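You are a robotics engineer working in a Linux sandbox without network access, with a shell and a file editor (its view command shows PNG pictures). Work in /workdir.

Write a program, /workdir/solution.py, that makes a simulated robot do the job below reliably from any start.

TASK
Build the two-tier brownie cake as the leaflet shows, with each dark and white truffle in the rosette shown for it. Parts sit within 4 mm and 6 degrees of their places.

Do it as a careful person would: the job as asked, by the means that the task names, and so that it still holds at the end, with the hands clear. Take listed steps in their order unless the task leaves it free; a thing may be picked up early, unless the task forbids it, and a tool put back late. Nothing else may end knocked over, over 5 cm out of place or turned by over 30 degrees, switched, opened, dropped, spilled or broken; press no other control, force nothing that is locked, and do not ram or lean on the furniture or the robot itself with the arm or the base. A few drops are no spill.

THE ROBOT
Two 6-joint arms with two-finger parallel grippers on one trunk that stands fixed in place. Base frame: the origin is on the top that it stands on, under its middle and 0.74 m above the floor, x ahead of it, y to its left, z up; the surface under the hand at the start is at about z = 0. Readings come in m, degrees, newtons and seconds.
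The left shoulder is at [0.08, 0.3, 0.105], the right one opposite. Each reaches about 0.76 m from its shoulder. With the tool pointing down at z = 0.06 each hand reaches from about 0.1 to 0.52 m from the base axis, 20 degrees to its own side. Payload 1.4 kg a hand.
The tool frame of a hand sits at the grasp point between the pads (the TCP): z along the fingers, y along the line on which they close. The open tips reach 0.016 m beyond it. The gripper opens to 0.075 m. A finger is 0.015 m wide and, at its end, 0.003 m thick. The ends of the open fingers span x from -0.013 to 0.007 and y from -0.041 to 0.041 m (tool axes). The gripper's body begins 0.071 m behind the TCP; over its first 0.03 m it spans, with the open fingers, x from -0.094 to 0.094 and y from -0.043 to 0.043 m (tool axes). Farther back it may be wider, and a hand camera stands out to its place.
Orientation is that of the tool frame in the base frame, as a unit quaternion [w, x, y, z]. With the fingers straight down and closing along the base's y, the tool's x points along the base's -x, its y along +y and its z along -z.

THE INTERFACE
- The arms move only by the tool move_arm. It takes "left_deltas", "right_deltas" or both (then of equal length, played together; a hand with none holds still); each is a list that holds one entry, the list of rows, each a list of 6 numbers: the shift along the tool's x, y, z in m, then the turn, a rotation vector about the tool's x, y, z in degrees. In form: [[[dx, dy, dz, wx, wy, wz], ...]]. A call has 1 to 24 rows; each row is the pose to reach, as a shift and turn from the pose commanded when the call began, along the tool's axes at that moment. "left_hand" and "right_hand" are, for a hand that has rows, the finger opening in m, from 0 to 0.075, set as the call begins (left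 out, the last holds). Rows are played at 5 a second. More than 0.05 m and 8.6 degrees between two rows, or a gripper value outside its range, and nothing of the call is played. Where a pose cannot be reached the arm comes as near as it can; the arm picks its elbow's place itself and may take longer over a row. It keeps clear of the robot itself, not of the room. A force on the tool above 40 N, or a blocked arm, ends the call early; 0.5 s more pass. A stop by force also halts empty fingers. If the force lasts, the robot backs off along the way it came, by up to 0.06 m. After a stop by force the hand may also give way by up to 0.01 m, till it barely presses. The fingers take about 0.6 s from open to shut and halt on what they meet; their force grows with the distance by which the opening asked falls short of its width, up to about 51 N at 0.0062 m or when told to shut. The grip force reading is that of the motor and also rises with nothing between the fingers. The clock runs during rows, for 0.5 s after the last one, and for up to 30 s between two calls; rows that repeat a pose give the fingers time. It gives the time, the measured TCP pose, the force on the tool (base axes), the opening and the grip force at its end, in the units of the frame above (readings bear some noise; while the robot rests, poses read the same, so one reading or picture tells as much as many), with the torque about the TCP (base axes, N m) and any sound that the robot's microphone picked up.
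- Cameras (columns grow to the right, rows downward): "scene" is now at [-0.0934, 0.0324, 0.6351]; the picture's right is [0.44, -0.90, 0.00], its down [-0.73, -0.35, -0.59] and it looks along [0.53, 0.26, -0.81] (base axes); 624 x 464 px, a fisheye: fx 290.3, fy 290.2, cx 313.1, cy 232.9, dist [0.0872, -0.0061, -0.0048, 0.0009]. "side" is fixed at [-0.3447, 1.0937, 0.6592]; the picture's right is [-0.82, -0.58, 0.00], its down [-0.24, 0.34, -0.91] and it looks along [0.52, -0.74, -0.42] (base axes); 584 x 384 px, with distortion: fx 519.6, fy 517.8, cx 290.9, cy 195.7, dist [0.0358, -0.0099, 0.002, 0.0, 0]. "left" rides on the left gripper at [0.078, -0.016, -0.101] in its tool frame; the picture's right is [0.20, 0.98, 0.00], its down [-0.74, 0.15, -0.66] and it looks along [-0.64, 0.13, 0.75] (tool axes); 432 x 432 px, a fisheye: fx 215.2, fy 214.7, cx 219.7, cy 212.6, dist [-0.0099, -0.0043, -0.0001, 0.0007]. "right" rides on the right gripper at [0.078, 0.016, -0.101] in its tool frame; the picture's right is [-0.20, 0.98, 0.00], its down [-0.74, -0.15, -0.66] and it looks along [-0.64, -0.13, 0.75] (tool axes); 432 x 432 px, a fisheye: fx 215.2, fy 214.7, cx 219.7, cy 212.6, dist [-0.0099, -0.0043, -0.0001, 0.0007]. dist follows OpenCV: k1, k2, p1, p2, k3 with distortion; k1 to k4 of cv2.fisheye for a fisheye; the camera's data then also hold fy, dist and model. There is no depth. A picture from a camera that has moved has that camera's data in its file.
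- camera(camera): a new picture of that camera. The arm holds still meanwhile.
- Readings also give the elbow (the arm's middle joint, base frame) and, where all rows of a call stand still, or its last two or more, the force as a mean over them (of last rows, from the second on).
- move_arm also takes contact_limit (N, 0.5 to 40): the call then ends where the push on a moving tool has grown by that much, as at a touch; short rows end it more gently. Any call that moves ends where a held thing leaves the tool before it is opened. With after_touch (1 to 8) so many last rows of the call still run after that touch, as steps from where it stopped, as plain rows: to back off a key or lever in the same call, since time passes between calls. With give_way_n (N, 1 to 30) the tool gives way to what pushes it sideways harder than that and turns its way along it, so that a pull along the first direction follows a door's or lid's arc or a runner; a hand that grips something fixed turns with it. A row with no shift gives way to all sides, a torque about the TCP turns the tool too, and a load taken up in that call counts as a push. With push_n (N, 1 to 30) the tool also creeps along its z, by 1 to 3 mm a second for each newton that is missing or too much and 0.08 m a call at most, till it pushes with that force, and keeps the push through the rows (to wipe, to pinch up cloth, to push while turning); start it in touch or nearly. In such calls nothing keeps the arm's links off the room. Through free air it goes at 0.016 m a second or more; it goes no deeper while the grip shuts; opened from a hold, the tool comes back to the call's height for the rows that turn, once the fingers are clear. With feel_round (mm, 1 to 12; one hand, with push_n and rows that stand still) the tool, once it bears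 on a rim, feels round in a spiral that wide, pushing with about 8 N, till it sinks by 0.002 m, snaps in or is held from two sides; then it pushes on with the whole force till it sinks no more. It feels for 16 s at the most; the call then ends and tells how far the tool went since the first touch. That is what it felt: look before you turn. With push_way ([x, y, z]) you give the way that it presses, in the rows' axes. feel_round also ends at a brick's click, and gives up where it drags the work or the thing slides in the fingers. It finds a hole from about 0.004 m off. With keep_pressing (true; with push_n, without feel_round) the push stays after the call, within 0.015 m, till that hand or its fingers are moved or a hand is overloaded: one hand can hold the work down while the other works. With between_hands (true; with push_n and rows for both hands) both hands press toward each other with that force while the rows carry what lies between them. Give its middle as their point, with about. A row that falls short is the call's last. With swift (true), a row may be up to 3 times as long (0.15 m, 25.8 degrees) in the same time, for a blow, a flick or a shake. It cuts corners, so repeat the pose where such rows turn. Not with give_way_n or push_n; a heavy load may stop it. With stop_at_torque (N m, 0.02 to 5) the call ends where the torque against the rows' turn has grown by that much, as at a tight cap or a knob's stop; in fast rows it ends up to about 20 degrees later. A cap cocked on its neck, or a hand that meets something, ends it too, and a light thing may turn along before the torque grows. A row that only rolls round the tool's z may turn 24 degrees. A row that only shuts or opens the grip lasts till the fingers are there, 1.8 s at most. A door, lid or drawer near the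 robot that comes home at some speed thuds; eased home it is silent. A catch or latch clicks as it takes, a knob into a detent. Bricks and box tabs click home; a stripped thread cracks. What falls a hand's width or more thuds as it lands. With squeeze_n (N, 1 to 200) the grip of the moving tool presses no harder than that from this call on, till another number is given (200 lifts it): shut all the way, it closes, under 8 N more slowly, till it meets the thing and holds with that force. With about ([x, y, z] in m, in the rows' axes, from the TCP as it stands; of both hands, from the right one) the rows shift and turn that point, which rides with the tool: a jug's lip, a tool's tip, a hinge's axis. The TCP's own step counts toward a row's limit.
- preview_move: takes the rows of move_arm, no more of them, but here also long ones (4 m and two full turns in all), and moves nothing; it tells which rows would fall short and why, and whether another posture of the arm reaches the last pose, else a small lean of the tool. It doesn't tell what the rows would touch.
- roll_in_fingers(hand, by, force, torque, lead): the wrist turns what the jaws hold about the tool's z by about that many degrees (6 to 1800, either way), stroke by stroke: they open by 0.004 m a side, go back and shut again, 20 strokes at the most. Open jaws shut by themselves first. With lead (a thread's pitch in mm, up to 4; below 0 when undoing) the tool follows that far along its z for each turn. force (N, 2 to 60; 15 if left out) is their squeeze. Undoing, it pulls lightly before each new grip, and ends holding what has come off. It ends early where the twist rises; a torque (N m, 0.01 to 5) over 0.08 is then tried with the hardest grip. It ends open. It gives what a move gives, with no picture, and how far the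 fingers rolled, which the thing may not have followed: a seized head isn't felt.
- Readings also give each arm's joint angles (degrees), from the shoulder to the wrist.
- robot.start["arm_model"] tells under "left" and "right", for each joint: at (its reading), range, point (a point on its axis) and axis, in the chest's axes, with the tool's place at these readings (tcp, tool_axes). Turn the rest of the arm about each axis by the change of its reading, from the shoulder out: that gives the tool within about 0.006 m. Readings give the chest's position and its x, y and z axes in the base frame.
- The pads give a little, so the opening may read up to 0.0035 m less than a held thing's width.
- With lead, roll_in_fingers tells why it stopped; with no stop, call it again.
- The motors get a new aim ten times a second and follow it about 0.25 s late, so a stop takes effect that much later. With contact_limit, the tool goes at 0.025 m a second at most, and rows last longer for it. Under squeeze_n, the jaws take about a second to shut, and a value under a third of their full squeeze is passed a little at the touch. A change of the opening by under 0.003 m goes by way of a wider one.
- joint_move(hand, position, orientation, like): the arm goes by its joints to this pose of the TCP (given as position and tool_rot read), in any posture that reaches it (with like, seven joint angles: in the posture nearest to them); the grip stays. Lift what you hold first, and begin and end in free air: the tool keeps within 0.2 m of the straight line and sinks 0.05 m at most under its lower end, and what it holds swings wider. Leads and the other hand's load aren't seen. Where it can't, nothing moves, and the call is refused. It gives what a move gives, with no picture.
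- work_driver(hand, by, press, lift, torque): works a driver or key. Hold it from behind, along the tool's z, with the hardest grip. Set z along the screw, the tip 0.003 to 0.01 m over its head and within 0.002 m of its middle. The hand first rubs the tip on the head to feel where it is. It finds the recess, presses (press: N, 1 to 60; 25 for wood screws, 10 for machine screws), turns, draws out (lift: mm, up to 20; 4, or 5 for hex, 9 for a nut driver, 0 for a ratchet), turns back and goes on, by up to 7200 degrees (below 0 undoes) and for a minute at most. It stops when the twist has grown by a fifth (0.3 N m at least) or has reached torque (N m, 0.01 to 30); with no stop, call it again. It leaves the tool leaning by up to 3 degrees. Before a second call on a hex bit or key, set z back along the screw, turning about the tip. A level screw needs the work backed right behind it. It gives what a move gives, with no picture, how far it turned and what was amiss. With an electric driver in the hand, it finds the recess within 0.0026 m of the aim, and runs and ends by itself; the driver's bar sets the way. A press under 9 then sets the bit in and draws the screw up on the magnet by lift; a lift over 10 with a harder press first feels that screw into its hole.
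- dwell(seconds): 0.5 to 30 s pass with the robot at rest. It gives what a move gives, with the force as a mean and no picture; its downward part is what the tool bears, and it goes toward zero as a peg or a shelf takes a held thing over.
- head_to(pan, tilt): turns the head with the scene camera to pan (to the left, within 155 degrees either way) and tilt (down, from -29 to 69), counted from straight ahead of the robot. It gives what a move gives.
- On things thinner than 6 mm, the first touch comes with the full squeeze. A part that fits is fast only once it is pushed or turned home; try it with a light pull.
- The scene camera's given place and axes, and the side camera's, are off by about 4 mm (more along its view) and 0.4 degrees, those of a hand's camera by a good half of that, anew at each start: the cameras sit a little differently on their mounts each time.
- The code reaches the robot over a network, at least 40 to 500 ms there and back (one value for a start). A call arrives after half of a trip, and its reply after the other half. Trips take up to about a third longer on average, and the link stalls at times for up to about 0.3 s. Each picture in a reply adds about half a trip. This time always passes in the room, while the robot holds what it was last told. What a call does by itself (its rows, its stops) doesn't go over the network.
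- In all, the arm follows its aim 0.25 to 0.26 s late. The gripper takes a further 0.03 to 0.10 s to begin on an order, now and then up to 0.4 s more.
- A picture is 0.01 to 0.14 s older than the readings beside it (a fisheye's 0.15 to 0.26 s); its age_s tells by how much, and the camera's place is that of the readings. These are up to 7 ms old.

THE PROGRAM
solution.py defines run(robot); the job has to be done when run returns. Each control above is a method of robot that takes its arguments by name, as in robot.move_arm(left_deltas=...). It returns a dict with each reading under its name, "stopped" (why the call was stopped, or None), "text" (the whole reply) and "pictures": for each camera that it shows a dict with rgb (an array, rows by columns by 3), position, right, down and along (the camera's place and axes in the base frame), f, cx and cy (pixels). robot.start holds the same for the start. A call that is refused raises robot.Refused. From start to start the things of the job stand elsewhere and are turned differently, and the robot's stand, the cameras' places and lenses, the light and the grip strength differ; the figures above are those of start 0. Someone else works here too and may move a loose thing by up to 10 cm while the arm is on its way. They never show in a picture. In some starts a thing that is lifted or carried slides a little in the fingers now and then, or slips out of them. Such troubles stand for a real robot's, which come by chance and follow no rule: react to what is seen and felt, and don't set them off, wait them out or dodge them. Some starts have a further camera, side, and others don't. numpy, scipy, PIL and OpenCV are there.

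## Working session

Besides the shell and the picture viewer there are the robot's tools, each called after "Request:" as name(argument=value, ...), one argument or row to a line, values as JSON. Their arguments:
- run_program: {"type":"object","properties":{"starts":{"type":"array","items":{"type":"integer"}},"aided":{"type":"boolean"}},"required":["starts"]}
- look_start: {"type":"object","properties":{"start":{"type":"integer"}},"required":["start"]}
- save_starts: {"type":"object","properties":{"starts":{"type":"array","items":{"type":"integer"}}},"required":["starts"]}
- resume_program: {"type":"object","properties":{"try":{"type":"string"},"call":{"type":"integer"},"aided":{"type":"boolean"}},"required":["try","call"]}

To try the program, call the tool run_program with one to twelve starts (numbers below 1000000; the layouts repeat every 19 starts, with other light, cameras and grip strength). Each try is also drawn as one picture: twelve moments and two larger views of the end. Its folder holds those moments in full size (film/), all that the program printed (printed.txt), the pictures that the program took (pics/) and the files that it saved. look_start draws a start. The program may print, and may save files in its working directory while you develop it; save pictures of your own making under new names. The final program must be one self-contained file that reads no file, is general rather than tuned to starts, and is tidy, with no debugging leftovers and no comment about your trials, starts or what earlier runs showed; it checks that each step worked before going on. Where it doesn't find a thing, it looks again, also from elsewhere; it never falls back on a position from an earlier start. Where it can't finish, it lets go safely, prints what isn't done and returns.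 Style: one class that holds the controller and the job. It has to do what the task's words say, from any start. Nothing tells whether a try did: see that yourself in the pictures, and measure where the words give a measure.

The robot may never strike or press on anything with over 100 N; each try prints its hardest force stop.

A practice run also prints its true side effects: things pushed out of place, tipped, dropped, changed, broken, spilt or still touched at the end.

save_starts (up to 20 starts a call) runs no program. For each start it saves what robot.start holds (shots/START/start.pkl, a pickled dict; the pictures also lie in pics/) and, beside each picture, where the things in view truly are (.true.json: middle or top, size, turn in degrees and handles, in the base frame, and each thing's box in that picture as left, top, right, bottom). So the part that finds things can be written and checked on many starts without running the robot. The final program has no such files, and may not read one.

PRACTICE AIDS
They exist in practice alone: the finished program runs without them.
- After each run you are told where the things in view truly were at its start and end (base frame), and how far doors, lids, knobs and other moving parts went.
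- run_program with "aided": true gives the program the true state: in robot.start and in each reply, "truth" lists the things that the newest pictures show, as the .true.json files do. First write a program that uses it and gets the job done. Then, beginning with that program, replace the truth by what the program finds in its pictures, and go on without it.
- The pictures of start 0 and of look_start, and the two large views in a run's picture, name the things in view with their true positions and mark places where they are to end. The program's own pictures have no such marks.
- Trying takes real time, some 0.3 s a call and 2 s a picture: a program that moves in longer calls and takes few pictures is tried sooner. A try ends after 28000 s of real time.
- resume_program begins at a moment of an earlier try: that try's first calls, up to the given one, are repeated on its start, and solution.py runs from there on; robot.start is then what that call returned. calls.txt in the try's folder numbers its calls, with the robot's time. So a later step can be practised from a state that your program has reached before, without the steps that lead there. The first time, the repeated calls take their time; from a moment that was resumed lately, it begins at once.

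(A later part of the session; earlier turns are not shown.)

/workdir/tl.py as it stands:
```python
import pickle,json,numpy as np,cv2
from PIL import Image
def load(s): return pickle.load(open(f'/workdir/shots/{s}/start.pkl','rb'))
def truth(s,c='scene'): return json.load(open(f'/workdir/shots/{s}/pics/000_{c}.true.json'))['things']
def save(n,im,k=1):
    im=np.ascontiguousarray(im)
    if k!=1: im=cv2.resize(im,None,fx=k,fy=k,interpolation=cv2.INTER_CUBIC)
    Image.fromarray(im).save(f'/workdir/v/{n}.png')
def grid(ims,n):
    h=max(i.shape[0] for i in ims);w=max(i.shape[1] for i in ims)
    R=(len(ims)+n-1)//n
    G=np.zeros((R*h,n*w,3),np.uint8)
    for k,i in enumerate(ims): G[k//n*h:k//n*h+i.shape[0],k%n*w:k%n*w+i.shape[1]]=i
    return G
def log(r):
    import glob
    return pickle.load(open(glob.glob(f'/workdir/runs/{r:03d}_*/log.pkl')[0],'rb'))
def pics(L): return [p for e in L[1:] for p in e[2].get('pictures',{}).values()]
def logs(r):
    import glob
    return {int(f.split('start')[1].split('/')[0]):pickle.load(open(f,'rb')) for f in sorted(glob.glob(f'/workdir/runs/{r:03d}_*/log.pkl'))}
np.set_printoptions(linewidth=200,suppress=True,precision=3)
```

View /workdir/v/a.png

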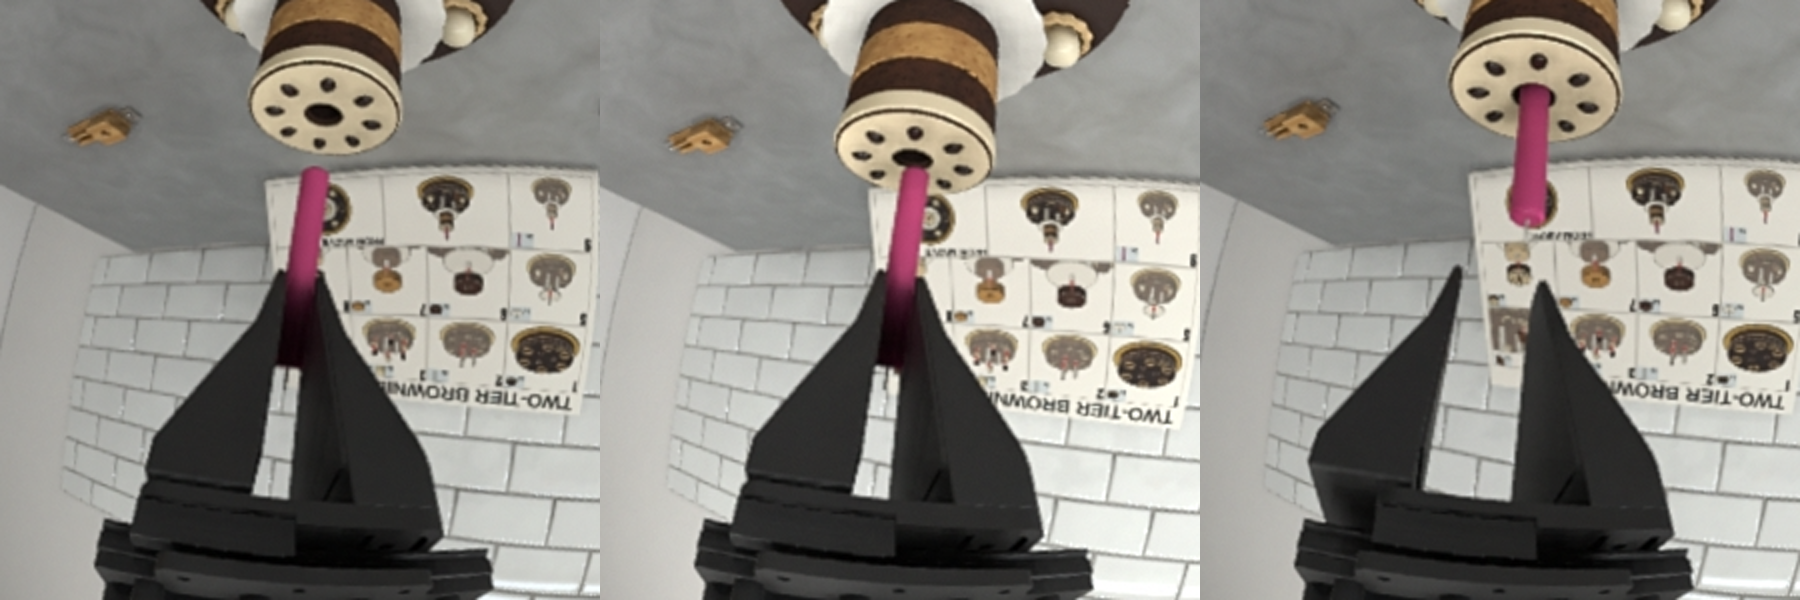

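```bash
cd /workdir && ./mk.sh dev_base.py && cat src/c_vision.py && sed -n 140,312p src/a_geom.py
```

```text
# ------------------------------------------------------------------ pictures

def camera_pose(picture):
    axes = np.transpose([picture["right"], picture["down"], picture["along"]])
    return pose(picture["position"], Rotation.from_matrix(axes).as_rotvec())


def make_view(picture, T):
    """A picture with its camera's pose and lens, and the pixels that show nothing of use."""
    rgb = np.asarray(picture["rgb"])
    rows, columns = np.indices(rgb.shape[:2])
    rim = (rgb.max(2) < 6) & (np.hypot(columns - picture["cx"], rows - picture["cy"]) > 0.9 * picture["f"])
    blind = cv2.dilate(rim.astype(np.uint8), np.ones((13, 13)))
    blind[:5] = blind[-5:] = blind[:, :5] = blind[:, -5:] = 1
    return Record(rgb=rgb, tone=cv2.GaussianBlur(rgb.astype(np.float32), (0, 0), 0.7), blind=blind, T=T,
                  focus=np.array([picture["f"], picture["fy"]]), centre=np.array([picture["cx"], picture["cy"]]),
                  bend=np.r_[picture["dist"][3::-1], 1], bodies=[])


def project(view, points):
    seen = (points - view.T[:3, 3]) @ view.T[:3, :3]
    off = np.hypot(seen[..., 0], seen[..., 1]) + 1e-12
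    angle = np.arctan2(off, seen[..., 2])
    return view.centre + view.focus * seen[..., :2] * (angle * np.polyval(view.bend, angle ** 2) / off)[..., None]


def sample(image, pixels, outside=0):
    count = pixels.size // 2
    grid = np.resize(pixels.astype(np.float32), (count // 512 + 1, 512, 2))
    how = cv2.INTER_NEAREST if image.dtype == np.uint8 else cv2.INTER_CUBIC if count < 1e5 else cv2.INTER_LINEAR
    values = cv2.remap(image, grid, None, how, borderValue=outside).reshape((-1,) + image.shape[2:])
    return values[:count].reshape(pixels.shape[:-1] + image.shape[2:])


def visible(view, points, bodies, margin=1.5 * MM):
    shown = sample(view.blind, project(view, points), 1) == 0
    return shown & ~hidden(view.T[:3, 3], points, view.bodies + bodies, margin)


# ------------------------------------------------------------------ outlines and their match with a picture

TWISTS = (-6, -3, 0, 3, 6)
SWELL = 0.4     # pixels by which blur may make an outline look larger or smaller


def convex_outline(corners, eye, step):
    """Points along the outline of a convex body as seen from the eye, step radians apart, with outward normals."""
    ahead = unit(corners.mean(0) - eye)
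    across = unit(np.cross(ahead, np.eye(3)[np.abs(ahead).argmin()]))
    rays = corners - eye
    flat = rays @ np.c_[across, np.cross(ahead, across)] / (rays @ ahead).clip(1e-3)[:, None]
    order = cv2.convexHull((flat * 1e3).astype(np.float32), returnPoints=False).ravel()
    ring = corners[np.r_[order, order[0]]]
    run = np.r_[0, np.cumsum(np.linalg.norm(np.diff(unit(ring - eye), axis=0), axis=1))]
    count = int(np.clip(run[-1] / step, 12, 140))
    at = (np.arange(count) + 0.5) * run[-1] / count
    points = np.stack([np.interp(at, run, column) for column in ring.T], 1)
    normals = unit(np.cross(np.diff(ring, axis=0)[np.searchsorted(run, at) - 1], points - eye))
    return points, normals * np.sign((normals * (points - corners.mean(0))).sum(1))[:, None]


def piping_outline(line, outward, half_width, half_height, eye):
    """One side of the outline of a level bead of oval section that runs along the line."""
    normals = unit(np.cross(np.cross(UP, outward), line - eye))
    normals *= np.sign((normals * outward).sum(1))[:, None]
    level, high = (normals * outward).sum(1) * half_width, normals[:, 2] * half_height
    size = np.hypot(level, high)[:, None] + 1e-12
    return line + (outward * (level * half_width)[:, None] + np.outer(high * half_height, UP)) / size, normals


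def cake_outline(eye):
    pieces, ways = [], around(24, 7.5)
    for place, side in product(ROSETTES, (1, -1)):
        line = place + 56.9 * MM * UP + ways * 15.6 * MM
        pieces.append(piping_outline(line, side * ways, 3.8 * MM, 4.4 * MM, eye) + (-1,))
    for place in HOLES:
        pieces.append(piping_outline(place + 53 * MM * UP + around(10) * 7.5 * MM, around(10), 1e-6, 1e-6, eye) + (1,))
    for side in (-1, 1):
        line = SLOT + np.linspace([-12, side * 8.3, 58.3], [12, side * 8.3, 58.3], 6) * MM
        pieces.append(piping_outline(line, np.tile([0.0, side, 0], (6, 1)), 1e-6, 4.5 * MM, eye) + (-1,))
    points, normals = piping_outline(around(96, 2) * 99 * MM + 52 * MM * UP, around(96, 2), MM, MM, eye)
    far = normals[:, 2] > 0.05
    return pieces + [(points[far], normals[far], 1)]


def outline(view, sort, T, bodies, margin):
    """Where a thing of this kind at T shows its edges: points, pixels, normals in the picture, signs and weights.

    The few points across the end of a long thing get weight enough to count against the many along its sides.
    """
    eye = carry(inverse(T), view.T[None, :3, 3])[0]
    if sort is CAKE:
        pieces = cake_outline(eye)
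    else:
        pieces = [convex_outline(corners, eye, 2.2 / view.focus[0]) + (sign,) for corners, sign in sort.outlines]
    points, normals = (np.vstack([piece[k] for piece in pieces]) for k in (0, 1))
    signs = np.concatenate([np.full(len(piece[0]), piece[2]) for piece in pieces])
    showing = ~hidden(eye, points, sort.screens, 0)
    points, normals = carry(T, points), normals @ T[:3, :3].T
    pixels = project(view, points)
    along = unit(project(view, points + 1e-4 * np.cross(normals, unit(points - view.T[:3, 3]))) - pixels)
    across = along[:, ::-1] * [-1, 1]
    across *= np.sign(((project(view, points + 1e-4 * normals) - pixels) * across).sum(1))[:, None]
    keep = showing & visible(view, points, bodies, margin)
    weights = (2 + np.exp(6 * (across[keep] @ across[keep].T - 1)).sum(1)) ** -0.7
    return Record(points=points[keep], pixels=pixels[keep], across=across[keep], signs=signs[keep],
                  weights=weights / max(weights.sum(), 1e-9), share=keep.sum() / showing.sum())


def steepness(change, signs):
    """How strong a change of colour is as an edge of the given sign; tints count more than shades."""
    shade = change.mean(-1)
    tint = ((change - shade[..., None]) ** 2).mean(-1)
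    return np.where(signs == 0, np.sqrt(shade ** 2 + 8 * tint), signs * change[..., :2].mean(-1))


def nearest_edges(view, line, reach):
    """For each outline point, how many pixels outward its best edge lies, and how strong that is."""
    steps = np.arange(-reach - 1, reach + 1.01, 0.5)
    probe = line.pixels[:, None] + steps[:, None] * line.across[:, None]
    along = (line.across[:, ::-1] * [-1, 1])[:, None]
    profile = sum(sample(view.tone, probe + k * along) for k in (-1, 0, 1)) / 3
    grain = 2 * np.sqrt(profile.mean((1, 2)).clip(0) + 4)
    slope = steepness(profile[:, 2:] - profile[:, :-2], line.signs[:, None]) / grain[:, None]
    left, middle, right = slope[:, :-2], slope[:, 1:-1], slope[:, 2:]
    merit = np.sqrt(middle.clip(0)) * (middle >= left) * (middle >= right) * np.exp(-0.5 * (steps[2:-2] / reach) ** 2)
    best = np.arange(len(merit)), merit.argmax(1)
    bend = np.minimum(left[best] - 2 * middle[best] + right[best], -1e-9)
    found = merit[best] > 0
    return (steps[2:-2][best[1]] + 0.25 * (left[best] - right[best]) / bend) * found, middle[best] * found


def rough_match(view, sort, T, bodies, moves, margin):
    """Tries the outline at each of the moves and returns the pose where it lies best; far moves count a little less."""
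    line = outline(view, sort, T, bodies, margin)
    if len(line.points) < 6:
        return T
    some = slice(None, None, 1 + len(line.points) // 200)
    probe = project(view, carry(moves, line.points[some]))
    far = np.mean((probe - line.pixels[some]) ** 2, (1, 2))
    soft = cv2.GaussianBlur(np.sqrt(view.tone), (0, 0), 1.6 if len(moves) > 3000 else 0.8)
    slopes = [cv2.Sobel(soft, -1, *way) / 8 * (1 - view.blind[..., None]) for way in ((1, 0), (0, 1))]
    change = sum(sample(slopes[k], probe) * line.across[some, k, None] for k in (0, 1))
    merit = steepness(change, line.signs[some]).clip(-0.25, 0.4) @ line.weights[some]
    return moves[(merit * (1 - 0.25 * far / (far.max() + 1e-9))).argmax()] @ T


def level_moves(view, T, reach, yaws=(0,)):
    """Shifts over the table, up to reach and about a pixel apart, each with these turns about the thing's foot."""
    pixel = np.linalg.norm(T[:3, 3] - view.T[:3, 3]) / view.focus[0]
    ticks = np.linspace(-reach, reach, 2 * int(min(reach / pixel + 1, 16)) + 1)
    places = T[:3, 3] + np.array(list(product(ticks, ticks, [0])))
    return upright(places[:, None], np.array(yaws, float)).reshape(-1, 4, 4) @ pose(-T[:3, 3])


def camera_swings(view, T):
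    """What it looks like when a camera is aimed up to 10 degrees otherwise than it is read."""
    ahead = unit(T[:3, 3] - view.T[:3, 3])
    across = unit(np.cross(ahead, view.T[:3, 1]))
    ticks = np.linspace(-10, 10, 35)
    turns = np.array(list(product(ticks, ticks, np.linspace(-7.5, 7.5, 7)))) @ [across, np.cross(ahead, across), ahead]
    return pose(view.T[:3, 3], turns * DEG) @ pose(-view.T[:3, 3])


def match(view, sort, guess, doubt, bodies, moves=None, pivot=None, margin=1.5 * MM):
    """Fits a thing's pose to its edges in the view, beginning at the best of the moves from the guess.

    doubt holds the standard deviations of the guess in the axes of the pivot, by default at the thing's foot.
    The result has the pose T, what the edges tell about it (info), the share of the outline that was
    in view, and the share of that which found its edge (score).
    """
    pivot = pose(guess[:3, 3]) if pivot is None else pivot
    nudges = pivot @ pose(*np.split(1e-5 * np.eye(6), 2, axis=1)) @ inverse(pivot)
    prior = np.diag(1 / np.r_[doubt, SWELL] ** 2)
    T = guess if moves is None else rough_match(view, sort, guess, bodies, moves, margin)
    for width in (6, 4, 3, 2.5, 2.5) if sort is CAKE else (3, 3, 2, 2):
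        line = outline(view, sort, T, bodies, margin)
        if len(line.points) < 6:
            return Record(T=guess, score=0.0, share=0.0)
        found, strength = nearest_edges(view, line, width)
        strong = ((strength - 0.08) / 0.3).clip(0, 1)
        effect = ((project(view, carry(nudges, line.points)) - line.pixels) * line.across).sum(-1).T / 1e-5
        rows = np.c_[effect, -line.signs if line.signs.all() else line.signs == 0]
        so_far = np.r_[gap(inverse(pivot) @ T @ inverse(guess) @ pivot, np.eye(4)), 0]
        step = np.zeros(7)
        for _ in range(6):
            weight = strong / (1 + ((found - rows @ step) / (width / 4 + 0.1)) ** 2) ** 2 / 0.6 ** 2
            info = rows.T @ (rows * weight[:, None])
            step = np.linalg.solve(info + prior, rows.T @ (weight * found) - prior @ so_far)
        T = pivot @ pose(step[:3], step[3:6]) @ inverse(pivot) @ T
    met = (np.abs(found - rows @ step) < 0.9) * strong.clip(0, 0.5) * 2
    return Record(T=T, info=info[:6, :6] - np.outer(info[:6, 6], info[6, :6]) / (info[6, 6] + prior[6, 6]),
                  share=line.share, score=line.weights @ met)


# ------------------------------------------------------------------ colours, and finding things by them

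def table_points(step, xs=(-0.06, 0.7), ys=(-0.75, 0.85)):
    return np.array(list(product(np.arange(*xs, step), np.arange(*ys, step), [0])))


def table_grey(view, bodies):
    """The colour of the table in this view, or None where too little of it shows."""
    points = table_points(0.02, (0.05, 0.56), (-0.5, 0.6))
    colours = sample(view.tone, project(view, points))[visible(view, points, bodies)]
    if len(colours) < 60:
        return None
    order = np.argsort(colours.sum(1))
    return np.median(colours[order[int(0.3 * len(order)):int(0.85 * len(order))]], 0)


def hues(tone, grey):
    colour = tone / grey
    light = colour.mean(-1, keepdims=True)
    return np.concatenate([light, -np.diff(colour) / (light + 0.15)], -1).astype(np.float32)


def likeness(view, colour, points):
    """How much the view has this colour at each of the points, from 0 to 1."""
    low, high = np.transpose(colour)
    hue = sample(view.hue, project(view, points))
    outside = np.maximum(low - hue, hue - high).clip(0) / (0.012 + np.array([0.12, 0.1, 0.1]) * np.abs(low + high) / 2)
    return np.exp(-0.5 * (outside ** 2).sum(-1))


def colouring(view, sort, T, bodies):
    """How well those of the thing's patches that are in view have their colour; glare may spoil all but the best."""
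    spots = [(carry(T, points), colour) for points, colour in sort.patches]
    shares = [likeness(view, colour, points)[visible(view, points, bodies)] for points, colour in spots]
    return max((share.mean() for share in shares if len(share)), default=0.0)


def is_filled(view, sort, T):
    """Whether a part that was fitted at T is really there; an empty rosette or slot has much the same edges."""
    if sort in TRUFFLES:
        piping, body = carry(T, PIPING), placed(solid(sort.outlines[0][0]), T)
        behind = hidden(view.T[:3, 3], piping, [body], -MM) & visible(view, piping, [])
        return behind.sum() >= 3 and likeness(view, TAN, piping[behind]).mean() < 0.35
    return sort is PILLAR or colouring(view, sort, T, []) > 0.3


def sighting(view, sort, bodies):
    """The best fit of a thing of this kind that stands on the table and is none of the bodies, or None."""
    size = np.linalg.norm(sort.ring[:, :2], axis=1).max()
    large = sort is LEAFLET or sort is CAKE
    step = 0.012 if sort is LEAFLET else 0.004 if size < 0.03 else 0.006
    places = table_points(step)
    points, colour = sort.patches[0]
    core = places[:, None] + (points[:6] if large else around(4) * size * 0.2 + points[0, 2] * UP)
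    places = places[likeness(view, colour, core).mean(1) > 0.4]
    middles = places + points[0, 2] * UP
    behind = middles + unit(middles - view.T[:3, 3]) * (0 if large else 0.02)
    places = places[visible(view, behind, bodies, 2 * MM)]
    if not len(places):
        return None
    trials = upright(places[:, None], sort.yaws).reshape(-1, 4, 4)
    merit = (np.mean([likeness(view, shade, carry(trials, spots)).mean(1) for spots, shade in sort.patches], 0)
             - 0.7 * likeness(view, colour, carry(trials, sort.ring)).mean(1))
    merit *= likeness(view, GREY, carry(trials, sort.ring)).mean(1) > 0.35
    fits = []
    while merit.max() > (0.72 if size < 0.03 else 0.5) and len(fits) < 8:
        k = merit.argmax()
        doubt = spread([8, 8, 1], [0.3, 0.3, 5]) * (2 if sort is LEAFLET else 1)
        moves = level_moves(view, trials[k], *((0.018, TWISTS) if sort in FIXTURES else (step,)))
        fits.append(match(view, sort, trials[k], doubt, bodies, moves))
        fits[-1].merit = merit[k]
        merit[np.linalg.norm(trials[:, :3, 3] - trials[k, :3, 3], axis=1) < 0.8 * size] = 0
    if DEBUG: print(sort.name, [(fit.T[:2, 3].round(3), round(fit.merit, 2), round(fit.score, 2), round(fit.share, 2)) for fit in fits])  #DEV
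    fits = [fit for fit in fits if fit.score > (0.4 if large else 0.5 if sort is WHITE else 0.62) and fit.share > 0.55]
    return max(fits, key=lambda fit: fit.score * fit.merit, default=None)
DEBUG = 0  #DEV
PITCH = lambda p: round(np.arctan2(p.grasp[2, 0], -p.grasp[2, 2]) / DEG * -1)  #DEV

    room = np.full(balls.shape[:-1], most)
    for body in bodies:
        near = np.linalg.norm(balls[..., :3] - body.middle, axis=-1) - balls[..., 3] < body.radius + most
        close = balls[near]
        distance = (close[:, :3] @ body.planes[:, :3].T + body.planes[:, 3]).max(1) - close[:, 3]
        room[near] = np.minimum(room[near], distance)
    return room.min(-1)


def to_line(points, a, b):
    """The distances of points from the straight piece between a and b."""
    part = (((points - a) * (b - a)).sum(-1) / ((b - a) ** 2).sum(-1)).clip(0, 1)
    return np.linalg.norm(points - a - part[..., None] * (b - a), axis=-1)


def hidden(eye, points, bodies, margin):
    """Which points have one of the bodies between them and the eye."""
    behind = np.zeros(len(points), bool)
    for body in bodies:
        outside = body.planes[:, :3] @ eye + body.planes[:, 3] - margin
        rate = (points - eye) @ body.planes[:, :3].T + 1e-12
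        crossing = -outside / rate
        enter = np.where(rate < 0, crossing, 0).max(1).clip(0)
        leave = np.where(rate > 0, crossing, 1).min(1).clip(None, 1)
        behind |= enter < leave
    return behind


# ------------------------------------------------------------------ the arms

JOINTS = [0, 1, 3, 4, 5, 6]
FRICTION = np.array([0.35, 0.95, 0.85, 0.6, 0.68, 0.62])        # how far a joint trails its aim
PLAY = np.array([0.19, 0.06, 0.02, 0.05, 0.12, 0.11])        # how far a link trails its motor
FLEX = np.array([0, 0.067, 0.106, 0.515, 0.737, 0])             # degrees per N m
# What is learnt about an arm: joint offsets, shift and tilt of its base, shift and turn of its camera.
ARM_DOUBT = np.r_[0.6, 0.8, 0.5, 3.5, 1.8, 3.5, spread([15, 15, 0.8], [0.6, 0.6, 0.01]), spread(2.2, 0.22)]
PARKED = np.array([-12.0, -42, 128, 45, 90, 0])
BENT = 36           # an arm swings about its aim if its elbow is much straighter than this
POLE = np.array([(38, 0, 0), (-130, 0, 343), (-95, 0, 640)]) * MM       # it carries the head
POLE_FOOT = solid(block((-5, 65), (-35, 35), (0, 60)))
OPEN = 0.075
# A finger from its tip back: tool z, x of its far side, thickness. Its near side is at x = 7.5.
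FINGER = ((16, -8, 3), (-12, -30, 7), (-46, -50, 25), (-71, -65, 25))
FINGER_BODIES = [solid(np.vstack([block((far, 7.5), (0, side * thick), (z,)) for z, far, thick in pair]))
                 for side in (-1, 1) for pair in (FINGER[:2], FINGER[1:])]
FINGER_BALLS = np.vstack([beads(r, (7.5 - r, r, z), (far + r, r, z)) for z, far, r in (
    (14.5, -9, 1.5), (9, -14, 2), (2, -20, 2.5), (-6, -27, 3), (-14, -35, 4.5), (-23, -46, 6.5),
    (-34, -57, 9.5), (-49, -70, 12.5), (-64, -95, 12.5))] + [beads(5, (-90, 5, -59), (-90, 20, -59))])
PALM_BODY = solid(block((-94, 14), (-62, 62), (-190, -58)))
PALM_BALLS = np.vstack([beads(15, (-75, y, -82), (-5, y, -82)) for y in (-33, 0, 33)]
                       + [beads(34, (-44, 0, -115), (-44, 0, -190)), beads(10, (-5, 0, -122), (65, 0, -114)),
                          beads(21, (84, -15, -108), (84, 15, -108))])
LENS = np.array([[0.078, 0, -0.101]])
# The balls round the right hand that the robot keeps off its own body; the left hand's are their mirror image.
GUARDS = np.vstack([beads(33, (79, 19, -114)), beads(31, (-6, -49, -64), (-6, 49, -64)),
                    beads(69, (-46, 0, -110), (-46, 0, -190))]
                   + [beads(radius, (x, side * y, z)) for side in (-1, 1)
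                      for x, y, z, radius in ((0, 40, 10, 14), (-11, 33, -19, 38), (-77, 50, -58, 30))])
# The arm's balls lie between its joints 1 to 5; point 0 stands for the corner of the elbow's housing.
LINKS = np.vstack([np.linspace(np.eye(6)[a], np.eye(6)[b], count, endpoint=False)
                   for a, b, count in ((1, 2, 7), (2, 0, 1), (0, 3, 6), (3, 4, 2), (4, 5, 1))])
ELBOW, WRIST, PALM = 7, 14, len(LINKS)      # where these begin among the balls


def make_arm(name, start):
    model, chest = start["arm_model"][name], np.array(start["chest position"])
    axes = unit(np.array(model["axis"], float)[JOINTS])
    points = np.array(model["point"])[JOINTS] + chest
    screws = np.zeros((6, 4, 4))
    screws[:, :3, :3] = np.cross(np.eye(3), axes[:, None])
    screws[:, :3, 3] = np.cross(points, axes)
    home = pose(np.array(model["tcp"]) + chest, Rotation.from_matrix(np.transpose(model["tool_axes"])).as_rotvec())
    return Record(name=name, side=np.sign(points[0, 1]), axes=axes, points=points, screws=screws, home=home,
                  at=np.array(model["at"])[JOINTS], limits=np.array(model["range"])[JOINTS],
                  errors=np.zeros(len(ARM_DOUBT)), friction=FRICTION.copy(), sag=np.zeros(6), way=np.zeros(6),
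                  q=np.array(start[f"{name}_joint angles"])[JOINTS], aim=None, synced=False, mount=None,
                  calibrated=False, lessons=0, refused=[], held=None, grip=None, taken=None, opening=OPEN)


def linkage(arm, q):
    """The tool's pose as the motors would read it, with each joint's axis and a point on it."""
    T, axes, points = np.eye(4), [], []
    for j, screw in enumerate(arm.screws):
        angle = (q[..., j, None, None] - arm.at[j]) * DEG
        T = T @ (np.eye(4) + np.sin(angle) * screw + (1 - np.cos(angle)) * (screw @ screw))
        axes.append(T[..., :3, :3] @ arm.axes[j])
        points.append(T[..., :3, :3] @ arm.points[j] + T[..., :3, 3])
    return T @ arm.home, np.stack(axes, -2), np.stack(points, -2)


def read_tool(arm, q):
    return linkage(arm, q)[0]


def levers(arm, q, point=(0, 0, 0)):
    """How far a point of the tool shifts and the tool turns for a degree of each joint."""
    T, axes, points = linkage(arm, q)
    return np.concatenate([np.cross(axes, carry(T, np.array([point])) - points), axes], -1) * DEG


def true_tool(arm, q, errors=None):
    """The tool's pose with the arm's learnt errors and its sag under its own weight."""
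    errors = arm.errors if errors is None else errors
    T, axes, points = linkage(arm, q + errors[..., :6])
    weights = ((1.3, 1, (points[..., 1, :] + points[..., 2, :]) / 2),
               (1.0, 2, (points[..., 2, :] + points[..., 3, :]) / 2),
               (0.6, 3, points[..., 4, :]), (0.9, 5, T[..., :3, 3] - 0.11 * T[..., :3, 2]))
    torque = sum((np.cross(place[..., None, :] - points, -9.81 * mass * UP) * axes).sum(-1) * (np.arange(6) <= last)
                 for mass, last, place in weights)
    base = pose(arm.points[0] + errors[..., 6:9], errors[..., 9:12]) @ pose(-arm.points[0])
    return base @ read_tool(arm, q + errors[..., :6] + FLEX * torque)


def solve(arm, goal, q=None, model=true_tool, rounds=12):
    """Joint angles that bring the tool to the goal, and whether they do so well within the joints' ranges."""
    if q is None:
        q = np.tile([0.0, 10, 90, 50, 90, 0], goal.shape[:-2] + (1,))
        bearing = heading(goal[..., :3, 3] - 0.1 * goal[..., :3, 2] - arm.points[0])
        q[..., 0] = -bearing * arm.side
        q[..., 5] = wrapped(heading(goal[..., :3, 1]) - 90 - bearing).clip(-100, 100) * arm.side
    q = q + np.zeros(goal.shape[:-2] + (6,))
    scale = np.array([1, 1, 1, 0.2, 0.2, 0.2])
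    for _ in range(rounds):
        miss = gap(goal, model(arm, q)) * scale
        if np.abs(miss).max() < 1e-5:
            break
        effect = levers(arm, q) / DEG * scale
        normal = effect @ np.swapaxes(effect, -1, -2) + 1e-5 * np.eye(6)
        step = np.linalg.solve(normal, effect @ miss[..., None])[..., 0] / DEG
        q = q + step / np.maximum(1, np.abs(step).max(-1, keepdims=True) / 30)
    return q, (np.abs(miss).max(-1) < 3e-4) & (leeway(arm, q) > 0)


def leeway(arm, q):
    """Degrees left to the nearest limit of the joints' ranges or of what keeps the arm steady and off its own base."""
    low = np.maximum(arm.limits[:, 0] + 2, [-125, -60, BENT - 10, -80, 25, -180])
    high = np.minimum(arm.limits[:, 1] - 2, [125, 100, 155, 180, 155, 180])
    return np.minimum(q - low, high - q).min(-1)


def arm_balls(arm, q, opening, load=None):
    """Balls that fill the arm, its hand and a load (balls in the tool frame) in each posture."""
    T = true_tool(arm, q)
    _, axes, points = linkage(arm, q)
    forearm = unit(points[..., 3, :] - points[..., 2, :])
    points[..., 0, :] = points[..., 2, :] + 0.058 * np.cross(forearm, axes[..., 2, :]) + 0.014 * forearm
    links = np.concatenate([LINKS @ points, np.full(q.shape[:-1] + (len(LINKS), 1), 0.045)], -1)
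    finger = FINGER_BALLS + [0, opening / 2, 0, 0]
    hand = np.vstack([PALM_BALLS, finger, finger * [1, -1, 1, 1]] + ([] if load is None else [load]))
    radii = np.broadcast_to(hand[:, 3:], q.shape[:-1] + (len(hand), 1))
    return np.concatenate([links, np.concatenate([carry(T, hand[:, :3]), radii], -1)], -2)


def self_room(arm, q):
    """The room from the hand to the upper arm, the arms' feet and the pole; the robot refuses to go without any."""
    T, _, points = linkage(arm, q)
    hand = carry(T, GUARDS[:, :3] * [1, -arm.side, 1])
    shoulder, elbow, base = points[..., 1:2, :], points[..., 2:3, :], np.abs(arm.points[0])
    mirrored, foreign = np.where([0, 1, 0], np.abs(hand), hand), 0.015 * (hand[..., 1] * arm.side < 0)
    beside = np.abs(mirrored - base * [1, 1, 0] + [0.012, 0, 0]) - [0.034, 0.093, 0.05]
    rooms = [to_line(hand, shoulder, elbow) - 0.025, np.linalg.norm(hand - shoulder, axis=-1) - 0.032,
             to_line(mirrored, base * [1, 1, 0], base) - 0.029 - foreign,
             np.linalg.norm(beside.clip(0), axis=-1) - foreign, to_line(hand, *POLE[:2]) - 0.015]
    room = (np.min(rooms, 0) - GUARDS[:, 3]).min(-1)
    for refused in arm.refused:
        room = np.minimum(room, np.abs(q - refused).max(-1) * 2 * MM)
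    return room


def hand_bodies(T, opening):
    shifts = [pose([0, side * opening / 2, 0]) for side in (-1, -1, 1, 1)]
    return [placed(body, T @ shift) for body, shift in zip(FINGER_BODIES, shifts)] + [placed(PALM_BODY, T)]
```

Request:
run_program(
  starts=[138,146,147],
  aided=true,
)

```text
start 138: the program ran to its end; ended at 1104 s after 555 calls; force stops 0; side effects: none; picture: runs/032_start138/film.png
truly, at the start (base frame, m): glazed brownie cake middle [0.31, 0.2, 0.031], turned -176.0 degrees; cake pillar middle [0.46, 0.56, 0.052], turned -90.0 degrees; cake pillar middle [0.46, 0.515, 0.052], turned -90.0 degrees; cake pillar middle [0.46, 0.47, 0.052], turned -90.0 degrees; tier plate middle [0.145, 0.435, 0.031], turned -154.0 degrees; brownie layer middle [0.599, 0.577, 0.01], turned 6.0 degrees; coffee sponge layer middle [0.569, -0.04, 0.01], turned 76.0 degrees; iced top layer middle [0.534, -0.17, 0.013], turned 37.0 degrees; pink candle middle [0.385, -0.095, 0.039], turned -90.0 degrees; chocolate plaque middle [0.385, -0.144, 0.022], turned -90.0 degrees; dark truffle middle [0.479, 0.087, 0.011], turned -22.0 degrees; white truffle middle [0.12, -0.041, 0.011], turned 27.0 degrees; dark truffle middle [0.304, -0.054, 0.011], turned -111.0 degrees; white truffle middle [0.106, 0.007, 0.011], turned -119.0 degrees; dark truffle middle [0.456, -0.065, 0.011], turned 38.0 degrees; white truffle middle [0.488, 0.241, 0.011], turned -150.0 degrees
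truly, at the end (base frame, m): glazed brownie cake middle [0.31, 0.2, 0.031], turned -176.0 degrees; cake pillar middle [0.28, 0.214, 0.064], turned -144.0 degrees; cake pillar middle [0.337, 0.219, 0.064], turned -168.0 degrees; cake pillar middle [0.312, 0.167, 0.064], turned -175.0 degrees; tier plate middle [0.309, 0.2, 0.133], turned -175.0 degrees; brownie layer middle [0.31, 0.2, 0.126], turned -44.0 degrees; coffee sponge layer middle [0.309, 0.201, 0.146], turned 83.0 degrees; iced top layer middle [0.309, 0.2, 0.169], turned 85.0 degrees; pink candle middle [0.309, 0.2, 0.199], turned -71.0 degrees; chocolate plaque middle [0.304, 0.287, 0.07], turned -176.0 degrees; dark truffle middle [0.387, 0.206, 0.063], turned -1.0 degrees; white truffle middle [0.234, 0.195, 0.063], turned 16.0 degrees; dark truffle middle [0.277, 0.132, 0.063], turned -70.0 degrees; white truffle middle [0.352, 0.138, 0.063], turned -113.0 degrees; dark truffle middle [0.268, 0.263, 0.063], turned 88.0 degrees; white truffle middle [0.343, 0.269, 0.063], turned -161.0 degrees
1[555 1104s] cpu 49 troubles 0

start 146: the program ran to its end; ended at 1040 s after 489 calls; force stops 0; side effects: none; picture: runs/032_start146/film.png
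truly, at the start (base frame, m): glazed brownie cake middle [0.33, 0.15, 0.031], turned -90.0 degrees; cake pillar middle [0.46, 0.46, 0.052], turned -90.0 degrees; cake pillar middle [0.46, 0.415, 0.052], turned -90.0 degrees; cake pillar middle [0.46, 0.37, 0.052], turned -90.0 degrees; tier plate middle [0.344, 0.39, 0.031], turned 121.0 degrees; brownie layer middle [0.441, 0.577, 0.01], turned -176.0 degrees; coffee sponge layer middle [0.115, -0.008, 0.01], turned -55.0 degrees; iced top layer middle [0.375, -0.355, 0.013], turned -103.0 degrees; pink candle middle [0.385, -0.195, 0.039], turned -90.0 degrees; chocolate plaque middle [0.385, -0.244, 0.022], turned -90.0 degrees; dark truffle middle [0.479, 0.078, 0.011], turned 88.0 degrees; white truffle middle [0.136, 0.157, 0.011], turned 94.0 degrees; dark truffle middle [0.239, -0.253, 0.011], turned -81.0 degrees; white truffle middle [0.418, -0.046, 0.011], turned 162.0 degrees; dark truffle middle [0.465, -0.165, 0.011], turned 97.0 degrees; white truffle middle [0.271, -0.093, 0.011], turned 121.0 degrees
truly, at the end (base frame, m): glazed brownie cake middle [0.33, 0.15, 0.031], turned -90.0 degrees; cake pillar middle [0.363, 0.15, 0.064], turned 177.0 degrees; cake pillar middle [0.314, 0.179, 0.064], turned 178.0 degrees; cake pillar middle [0.313, 0.121, 0.064], turned -136.0 degrees; tier plate middle [0.331, 0.15, 0.133], turned 30.0 degrees; brownie layer middle [0.33, 0.15, 0.126], turned 125.0 degrees; coffee sponge layer middle [0.33, 0.15, 0.146], turned 94.0 degrees; iced top layer middle [0.332, 0.15, 0.169], turned -30.0 degrees; pink candle middle [0.332, 0.15, 0.199], turned -60.0 degrees; chocolate plaque middle [0.244, 0.151, 0.07], turned -90.0 degrees; dark truffle middle [0.397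, 0.112, 0.063], turned 52.0 degrees; white truffle middle [0.33, 0.075, 0.063], turned 94.0 degrees; dark truffle middle [0.264, 0.111, 0.063], turned 8.0 degrees; white truffle middle [0.263, 0.188, 0.063], turned -165.0 degrees; dark truffle middle [0.33, 0.225, 0.063], turned 124.0 degrees; white truffle middle [0.395, 0.187, 0.063], turned -179.0 degrees
The plaque has slid in the fingers; allowing for that.
1[489 1040s] cpu 40 troubles 0

start 147: the program ran to its end; ended at 779 s after 363 calls; force stops 0; side effects: none; picture: runs/032_start147/film.png
truly, at the start (base frame, m): glazed brownie cake middle [0.261, 0.144, 0.031], turned -77.0 degrees; cake pillar middle [0.46, 0.46, 0.052], turned -90.0 degrees; cake pillar middle [0.46, 0.415, 0.052], turned -90.0 degrees; cake pillar middle [0.46, 0.37, 0.052], turned -90.0 degrees; tier plate middle [0.268, 0.411, 0.031], turned 99.0 degrees; brownie layer middle [0.55, 0.398, 0.01], turned 89.0 degrees; coffee sponge layer middle [0.267, -0.082, 0.01], turned 78.0 degrees; iced top layer middle [0.489, -0.019, 0.013], turned -158.0 degrees; pink candle middle [0.385, -0.195, 0.039], turned -90.0 degrees; chocolate plaque middle [0.385, -0.244, 0.022], turned -90.0 degrees; dark truffle middle [0.335, -0.185, 0.011], turned -93.0 degrees; white truffle middle [0.273, -0.179, 0.011], turned 32.0 degrees; dark truffle middle [0.286, -0.301, 0.011], turned -77.0 degrees; white truffle middle [0.541, -0.204, 0.011], turned -66.0 degrees; dark truffle middle [0.464, -0.148, 0.011], turned -145.0 degrees; white truffle middle [0.448, 0.142, 0.011], turned 7.0 degrees
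truly, at the end (base frame, m): glazed brownie cake middle [0.261, 0.144, 0.031], turned -77.0 degrees; cake pillar middle [0.293, 0.152, 0.064], turned 178.0 degrees; cake pillar middle [0.239, 0.168, 0.064], turned 178.0 degrees; cake pillar middle [0.251, 0.112, 0.064], turned -152.0 degrees; tier plate middle [0.268, 0.411, 0.031], turned 99.0 degrees; brownie layer middle [0.55, 0.398, 0.01], turned 89.0 degrees; coffee sponge layer middle [0.267, -0.082, 0.01], turned 78.0 degrees; iced top layer middle [0.489, -0.019, 0.013], turned -158.0 degrees; pink candle middle [0.385, -0.195, 0.039], turned -90.0 degrees; chocolate plaque middle [0.176, 0.124, 0.07], turned -78.0 degrees; dark truffle middle [0.205, 0.093, 0.063], turned -33.0 degrees; white truffle middle [0.318, 0.195, 0.063], turned 77.0 degrees; dark truffle middle [0.334, 0.121, 0.063], turned -3.0 degrees; white truffle middle [0.189, 0.166, 0.063], turned -22.0 degrees; dark truffle middle [0.245, 0.218, 0.063], turned -105.0 degrees; white truffle middle [0.277, 0.07, 0.063], turned -10.0 degrees
Looking again, as no tier plate can be taken to its place.
Looking again, as no tier plate can be taken to its place.
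Looking again, as no tier plate can be taken to its place.
Looking again, as no tier plate can be taken to its place.
Looking again, as no tier plate can be taken to its place.
Looking again, as no tier plate can be taken to its place.
Looking again, as no tier plate can be taken to its place.
Looking again, as no tier plate can be taken to its place.
Looking again, as no tier plate can be taken to its place.
Looking again, as no tier plate can be taken to its place.
Not done: tier plate, brownie layer, coffee sponge layer, iced top layer, candle
1[363 778s] cpu 60 troubles 10
```

```bash
cd /workdir && W=200 ./sd 32 147 2 318 372 | head -40; cat fake.py | head -80; cat vm.py; grep -n -B12 -A3 "def \|^import" tl.py | head -5; awk '{print}' runs/031_start146/calls.txt | grep -n -i "stop\|left the" | head; ls runs/031_start146/pics/*scene.png
```

```text
[318] load [-0.2 -0.1 -0.2 0 -0.2 -0.1] s0.93 h0.56 w4.6 TRUE [3 -4 -1] tilt 1 yaw -78.0
[318] load [0 -0.1 -0.5 0 -0 -0.1] s0.93 h0.56 w4.6 TRUE [3 -5 -1] tilt 1 yaw -78.0
[318] see cake [-0 0.2 -0.1 -0 0 -0] s0.77 h0.30 chi 1
[321] sunk [-0.1 -0 5.6]
[323] seat [-0.2 -0.6 0.2]
[328] see cake [-0.2 0.7 0.3 -0 -0 0.1] s0.78 h0.29 chi 3
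[328] CHECK plaque [-0.4 0.2 -0 -0.7 0.2 -0.3] s0.88 h0.60 True TRUE [3 -5 -0] tilt 0 yaw -78.0
[331] see cake [-0 0.2 -0.2 -0.1 0 -0] s0.85 h0.29 chi 2
[331] along right [1.5 0.2 0.2] s0.89 h0.59 eye [20.1 -114.8 135.8]
[333] see cake [0.1 0 -0.3 -0.1 0.1 -0.1] s0.90 h0.30 chi 3
[333] along right [1.5 0.1 0.1] s0.84 h0.63 eye [-11.7 -94.4 152.6]
[333] TROUBLE no tier plate can be taken to its place
[339] TROUBLE no tier plate can be taken to its place
[342] TROUBLE no tier plate can be taken to its place
[345] TROUBLE no tier plate can be taken to its place
[348] TROUBLE no tier plate can be taken to its place
[351] TROUBLE no tier plate can be taken to its place
[354] TROUBLE no tier plate can be taken to its place
[357] TROUBLE no tier plate can be taken to its place
[360] TROUBLE no tier plate can be taken to its place
[363] TROUBLE no tier plate can be taken to its place
[363] cpu 60
# crude offline stand-in to catch coding errors: perfect kinematics with dead band, black pictures
import sys,pickle; exec(open('/workdir/solution.py').read())
import tl
class Fake:
    class Refused(Exception): pass
    def __init__(s,n):
        s.start=tl.load(n); s.start['truth']=tl.truth(n); s.A={h:make_arm(h,s.start) for h in('left','right')}; s.q={h:np.array(s.start[h+'_joint angles'])[JOINTS] for h in s.A}; s.aim=dict(s.q); s.w={h:.075 for h in s.A}; s.t=0
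        s.m={h:inverse(read_tool(s.A[h],s.q[h]))@camera_pose(s.start['pictures'][h]) for h in s.A}
    def rep(s):
        r=dict(stopped=None,time_s=s.t)
        for h in s.A:
            T=read_tool(s.A[h],s.q[h]); r[h+'_position']=T[:3,3]; r[h+'_tool_rot']=np.roll(Rotation.from_matrix(T[:3,:3]).as_quat(),1); r[h+'_joint angles']=np.insert(s.q[h],2,0).tolist(); r[h+'_grip_width']=s.w[h]
        return r
    def to(s,h,T):
        s.aim[h]=solve(s.A[h],T,s.aim[h],read_tool)[0]; s.q[h]=s.q[h].clip(s.aim[h]-FRICTION,s.aim[h]+FRICTION); s.t+=.2
    def joint_move(s,hand,position,orientation,like): s.to(hand,pose(position,Rotation.from_quat(np.roll(orientation,-1)).as_rotvec())); return s.rep()
    def head_to(s,**k): return s.rep()
    def move_arm(s,**k):
        for h in s.A:
            if h+'_deltas' in k:
                T=read_tool(s.A[h],s.aim[h]); s.w[h]=k.get(h+'_hand',s.w[h])
                for r in k[h+'_deltas'][0]: s.to(h,T@pose(r[:3],np.array(r[3:])*DEG))
        return s.rep()
    def camera(s,camera):
        p=dict(s.start['pictures'][camera])
        if camera!='scene': T=read_tool(s.A[camera],s.q[camera])@s.m[camera]; p.update(position=T[:3,3],right=T[:3,0],down=T[:3,1],along=T[:3,2])
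        return dict(pictures={camera:p},truth=s.start['truth'])
if __name__=='__main__':
    import os; os.chdir('/tmp'); run(Fake(int(sys.argv[1])))
from dv2 import *
import sys
# vm.py run start id:kind ...
L=Log(int(sys.argv[1]),int(sys.argv[2])); ims=[]
for a in sys.argv[3:]:
    a=a.split(':'); i=int(a[0]); i=min(L.views,key=lambda j:abs(j-i))
    if len(a)==1: r=L.views[i]['rgb']; r=r[::-1,::-1] if L.views[i]['arm'] else r[40:464,100:524]; im=cv2.resize(r,(312,312),interpolation=cv2.INTER_AREA); cv2.putText(im,str(i),(2,12),0,.42,(255,255,0),1); ims.append(im); continue
    ms=[m for m in L.matches if m['views'][0][0]==i and m['kind'].startswith(a[1])]; ms=ms if len(a)>2 and a[2]=='*' else [ms[int(a[2]) if len(a)>2 and a[2] else -1]]
    for m in ms: ims.append(over(L.mv(m)[0],KINDS[m['kind']],m['T'],m['bodies'],312,text='%d %s s%.2f h%.2f'%(i,m['kind'][:7],m['score'],m['share']),margin=m['margin'],pad=float(a[3]) if len(a)>3 else 1.4,gamma=.85))
save('m',grid(ims,min(6,len(ims))))
1:import pickle,json,numpy as np,cv2
2-from PIL import Image
3:def load(s): return pickle.load(open(f'/workdir/shots/{s}/start.pkl','rb'))
4:def truth(s,c='scene'): return json.load(open(f'/workdir/shots/{s}/pics/000_{c}.true.json'))['things']
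5:def save(n,im,k=1):
runs/031_start146/pics/000_scene.png
runs/031_start146/pics/013_scene.png
runs/031_start146/pics/018_scene.png
runs/031_start146/pics/481_scene.png
```

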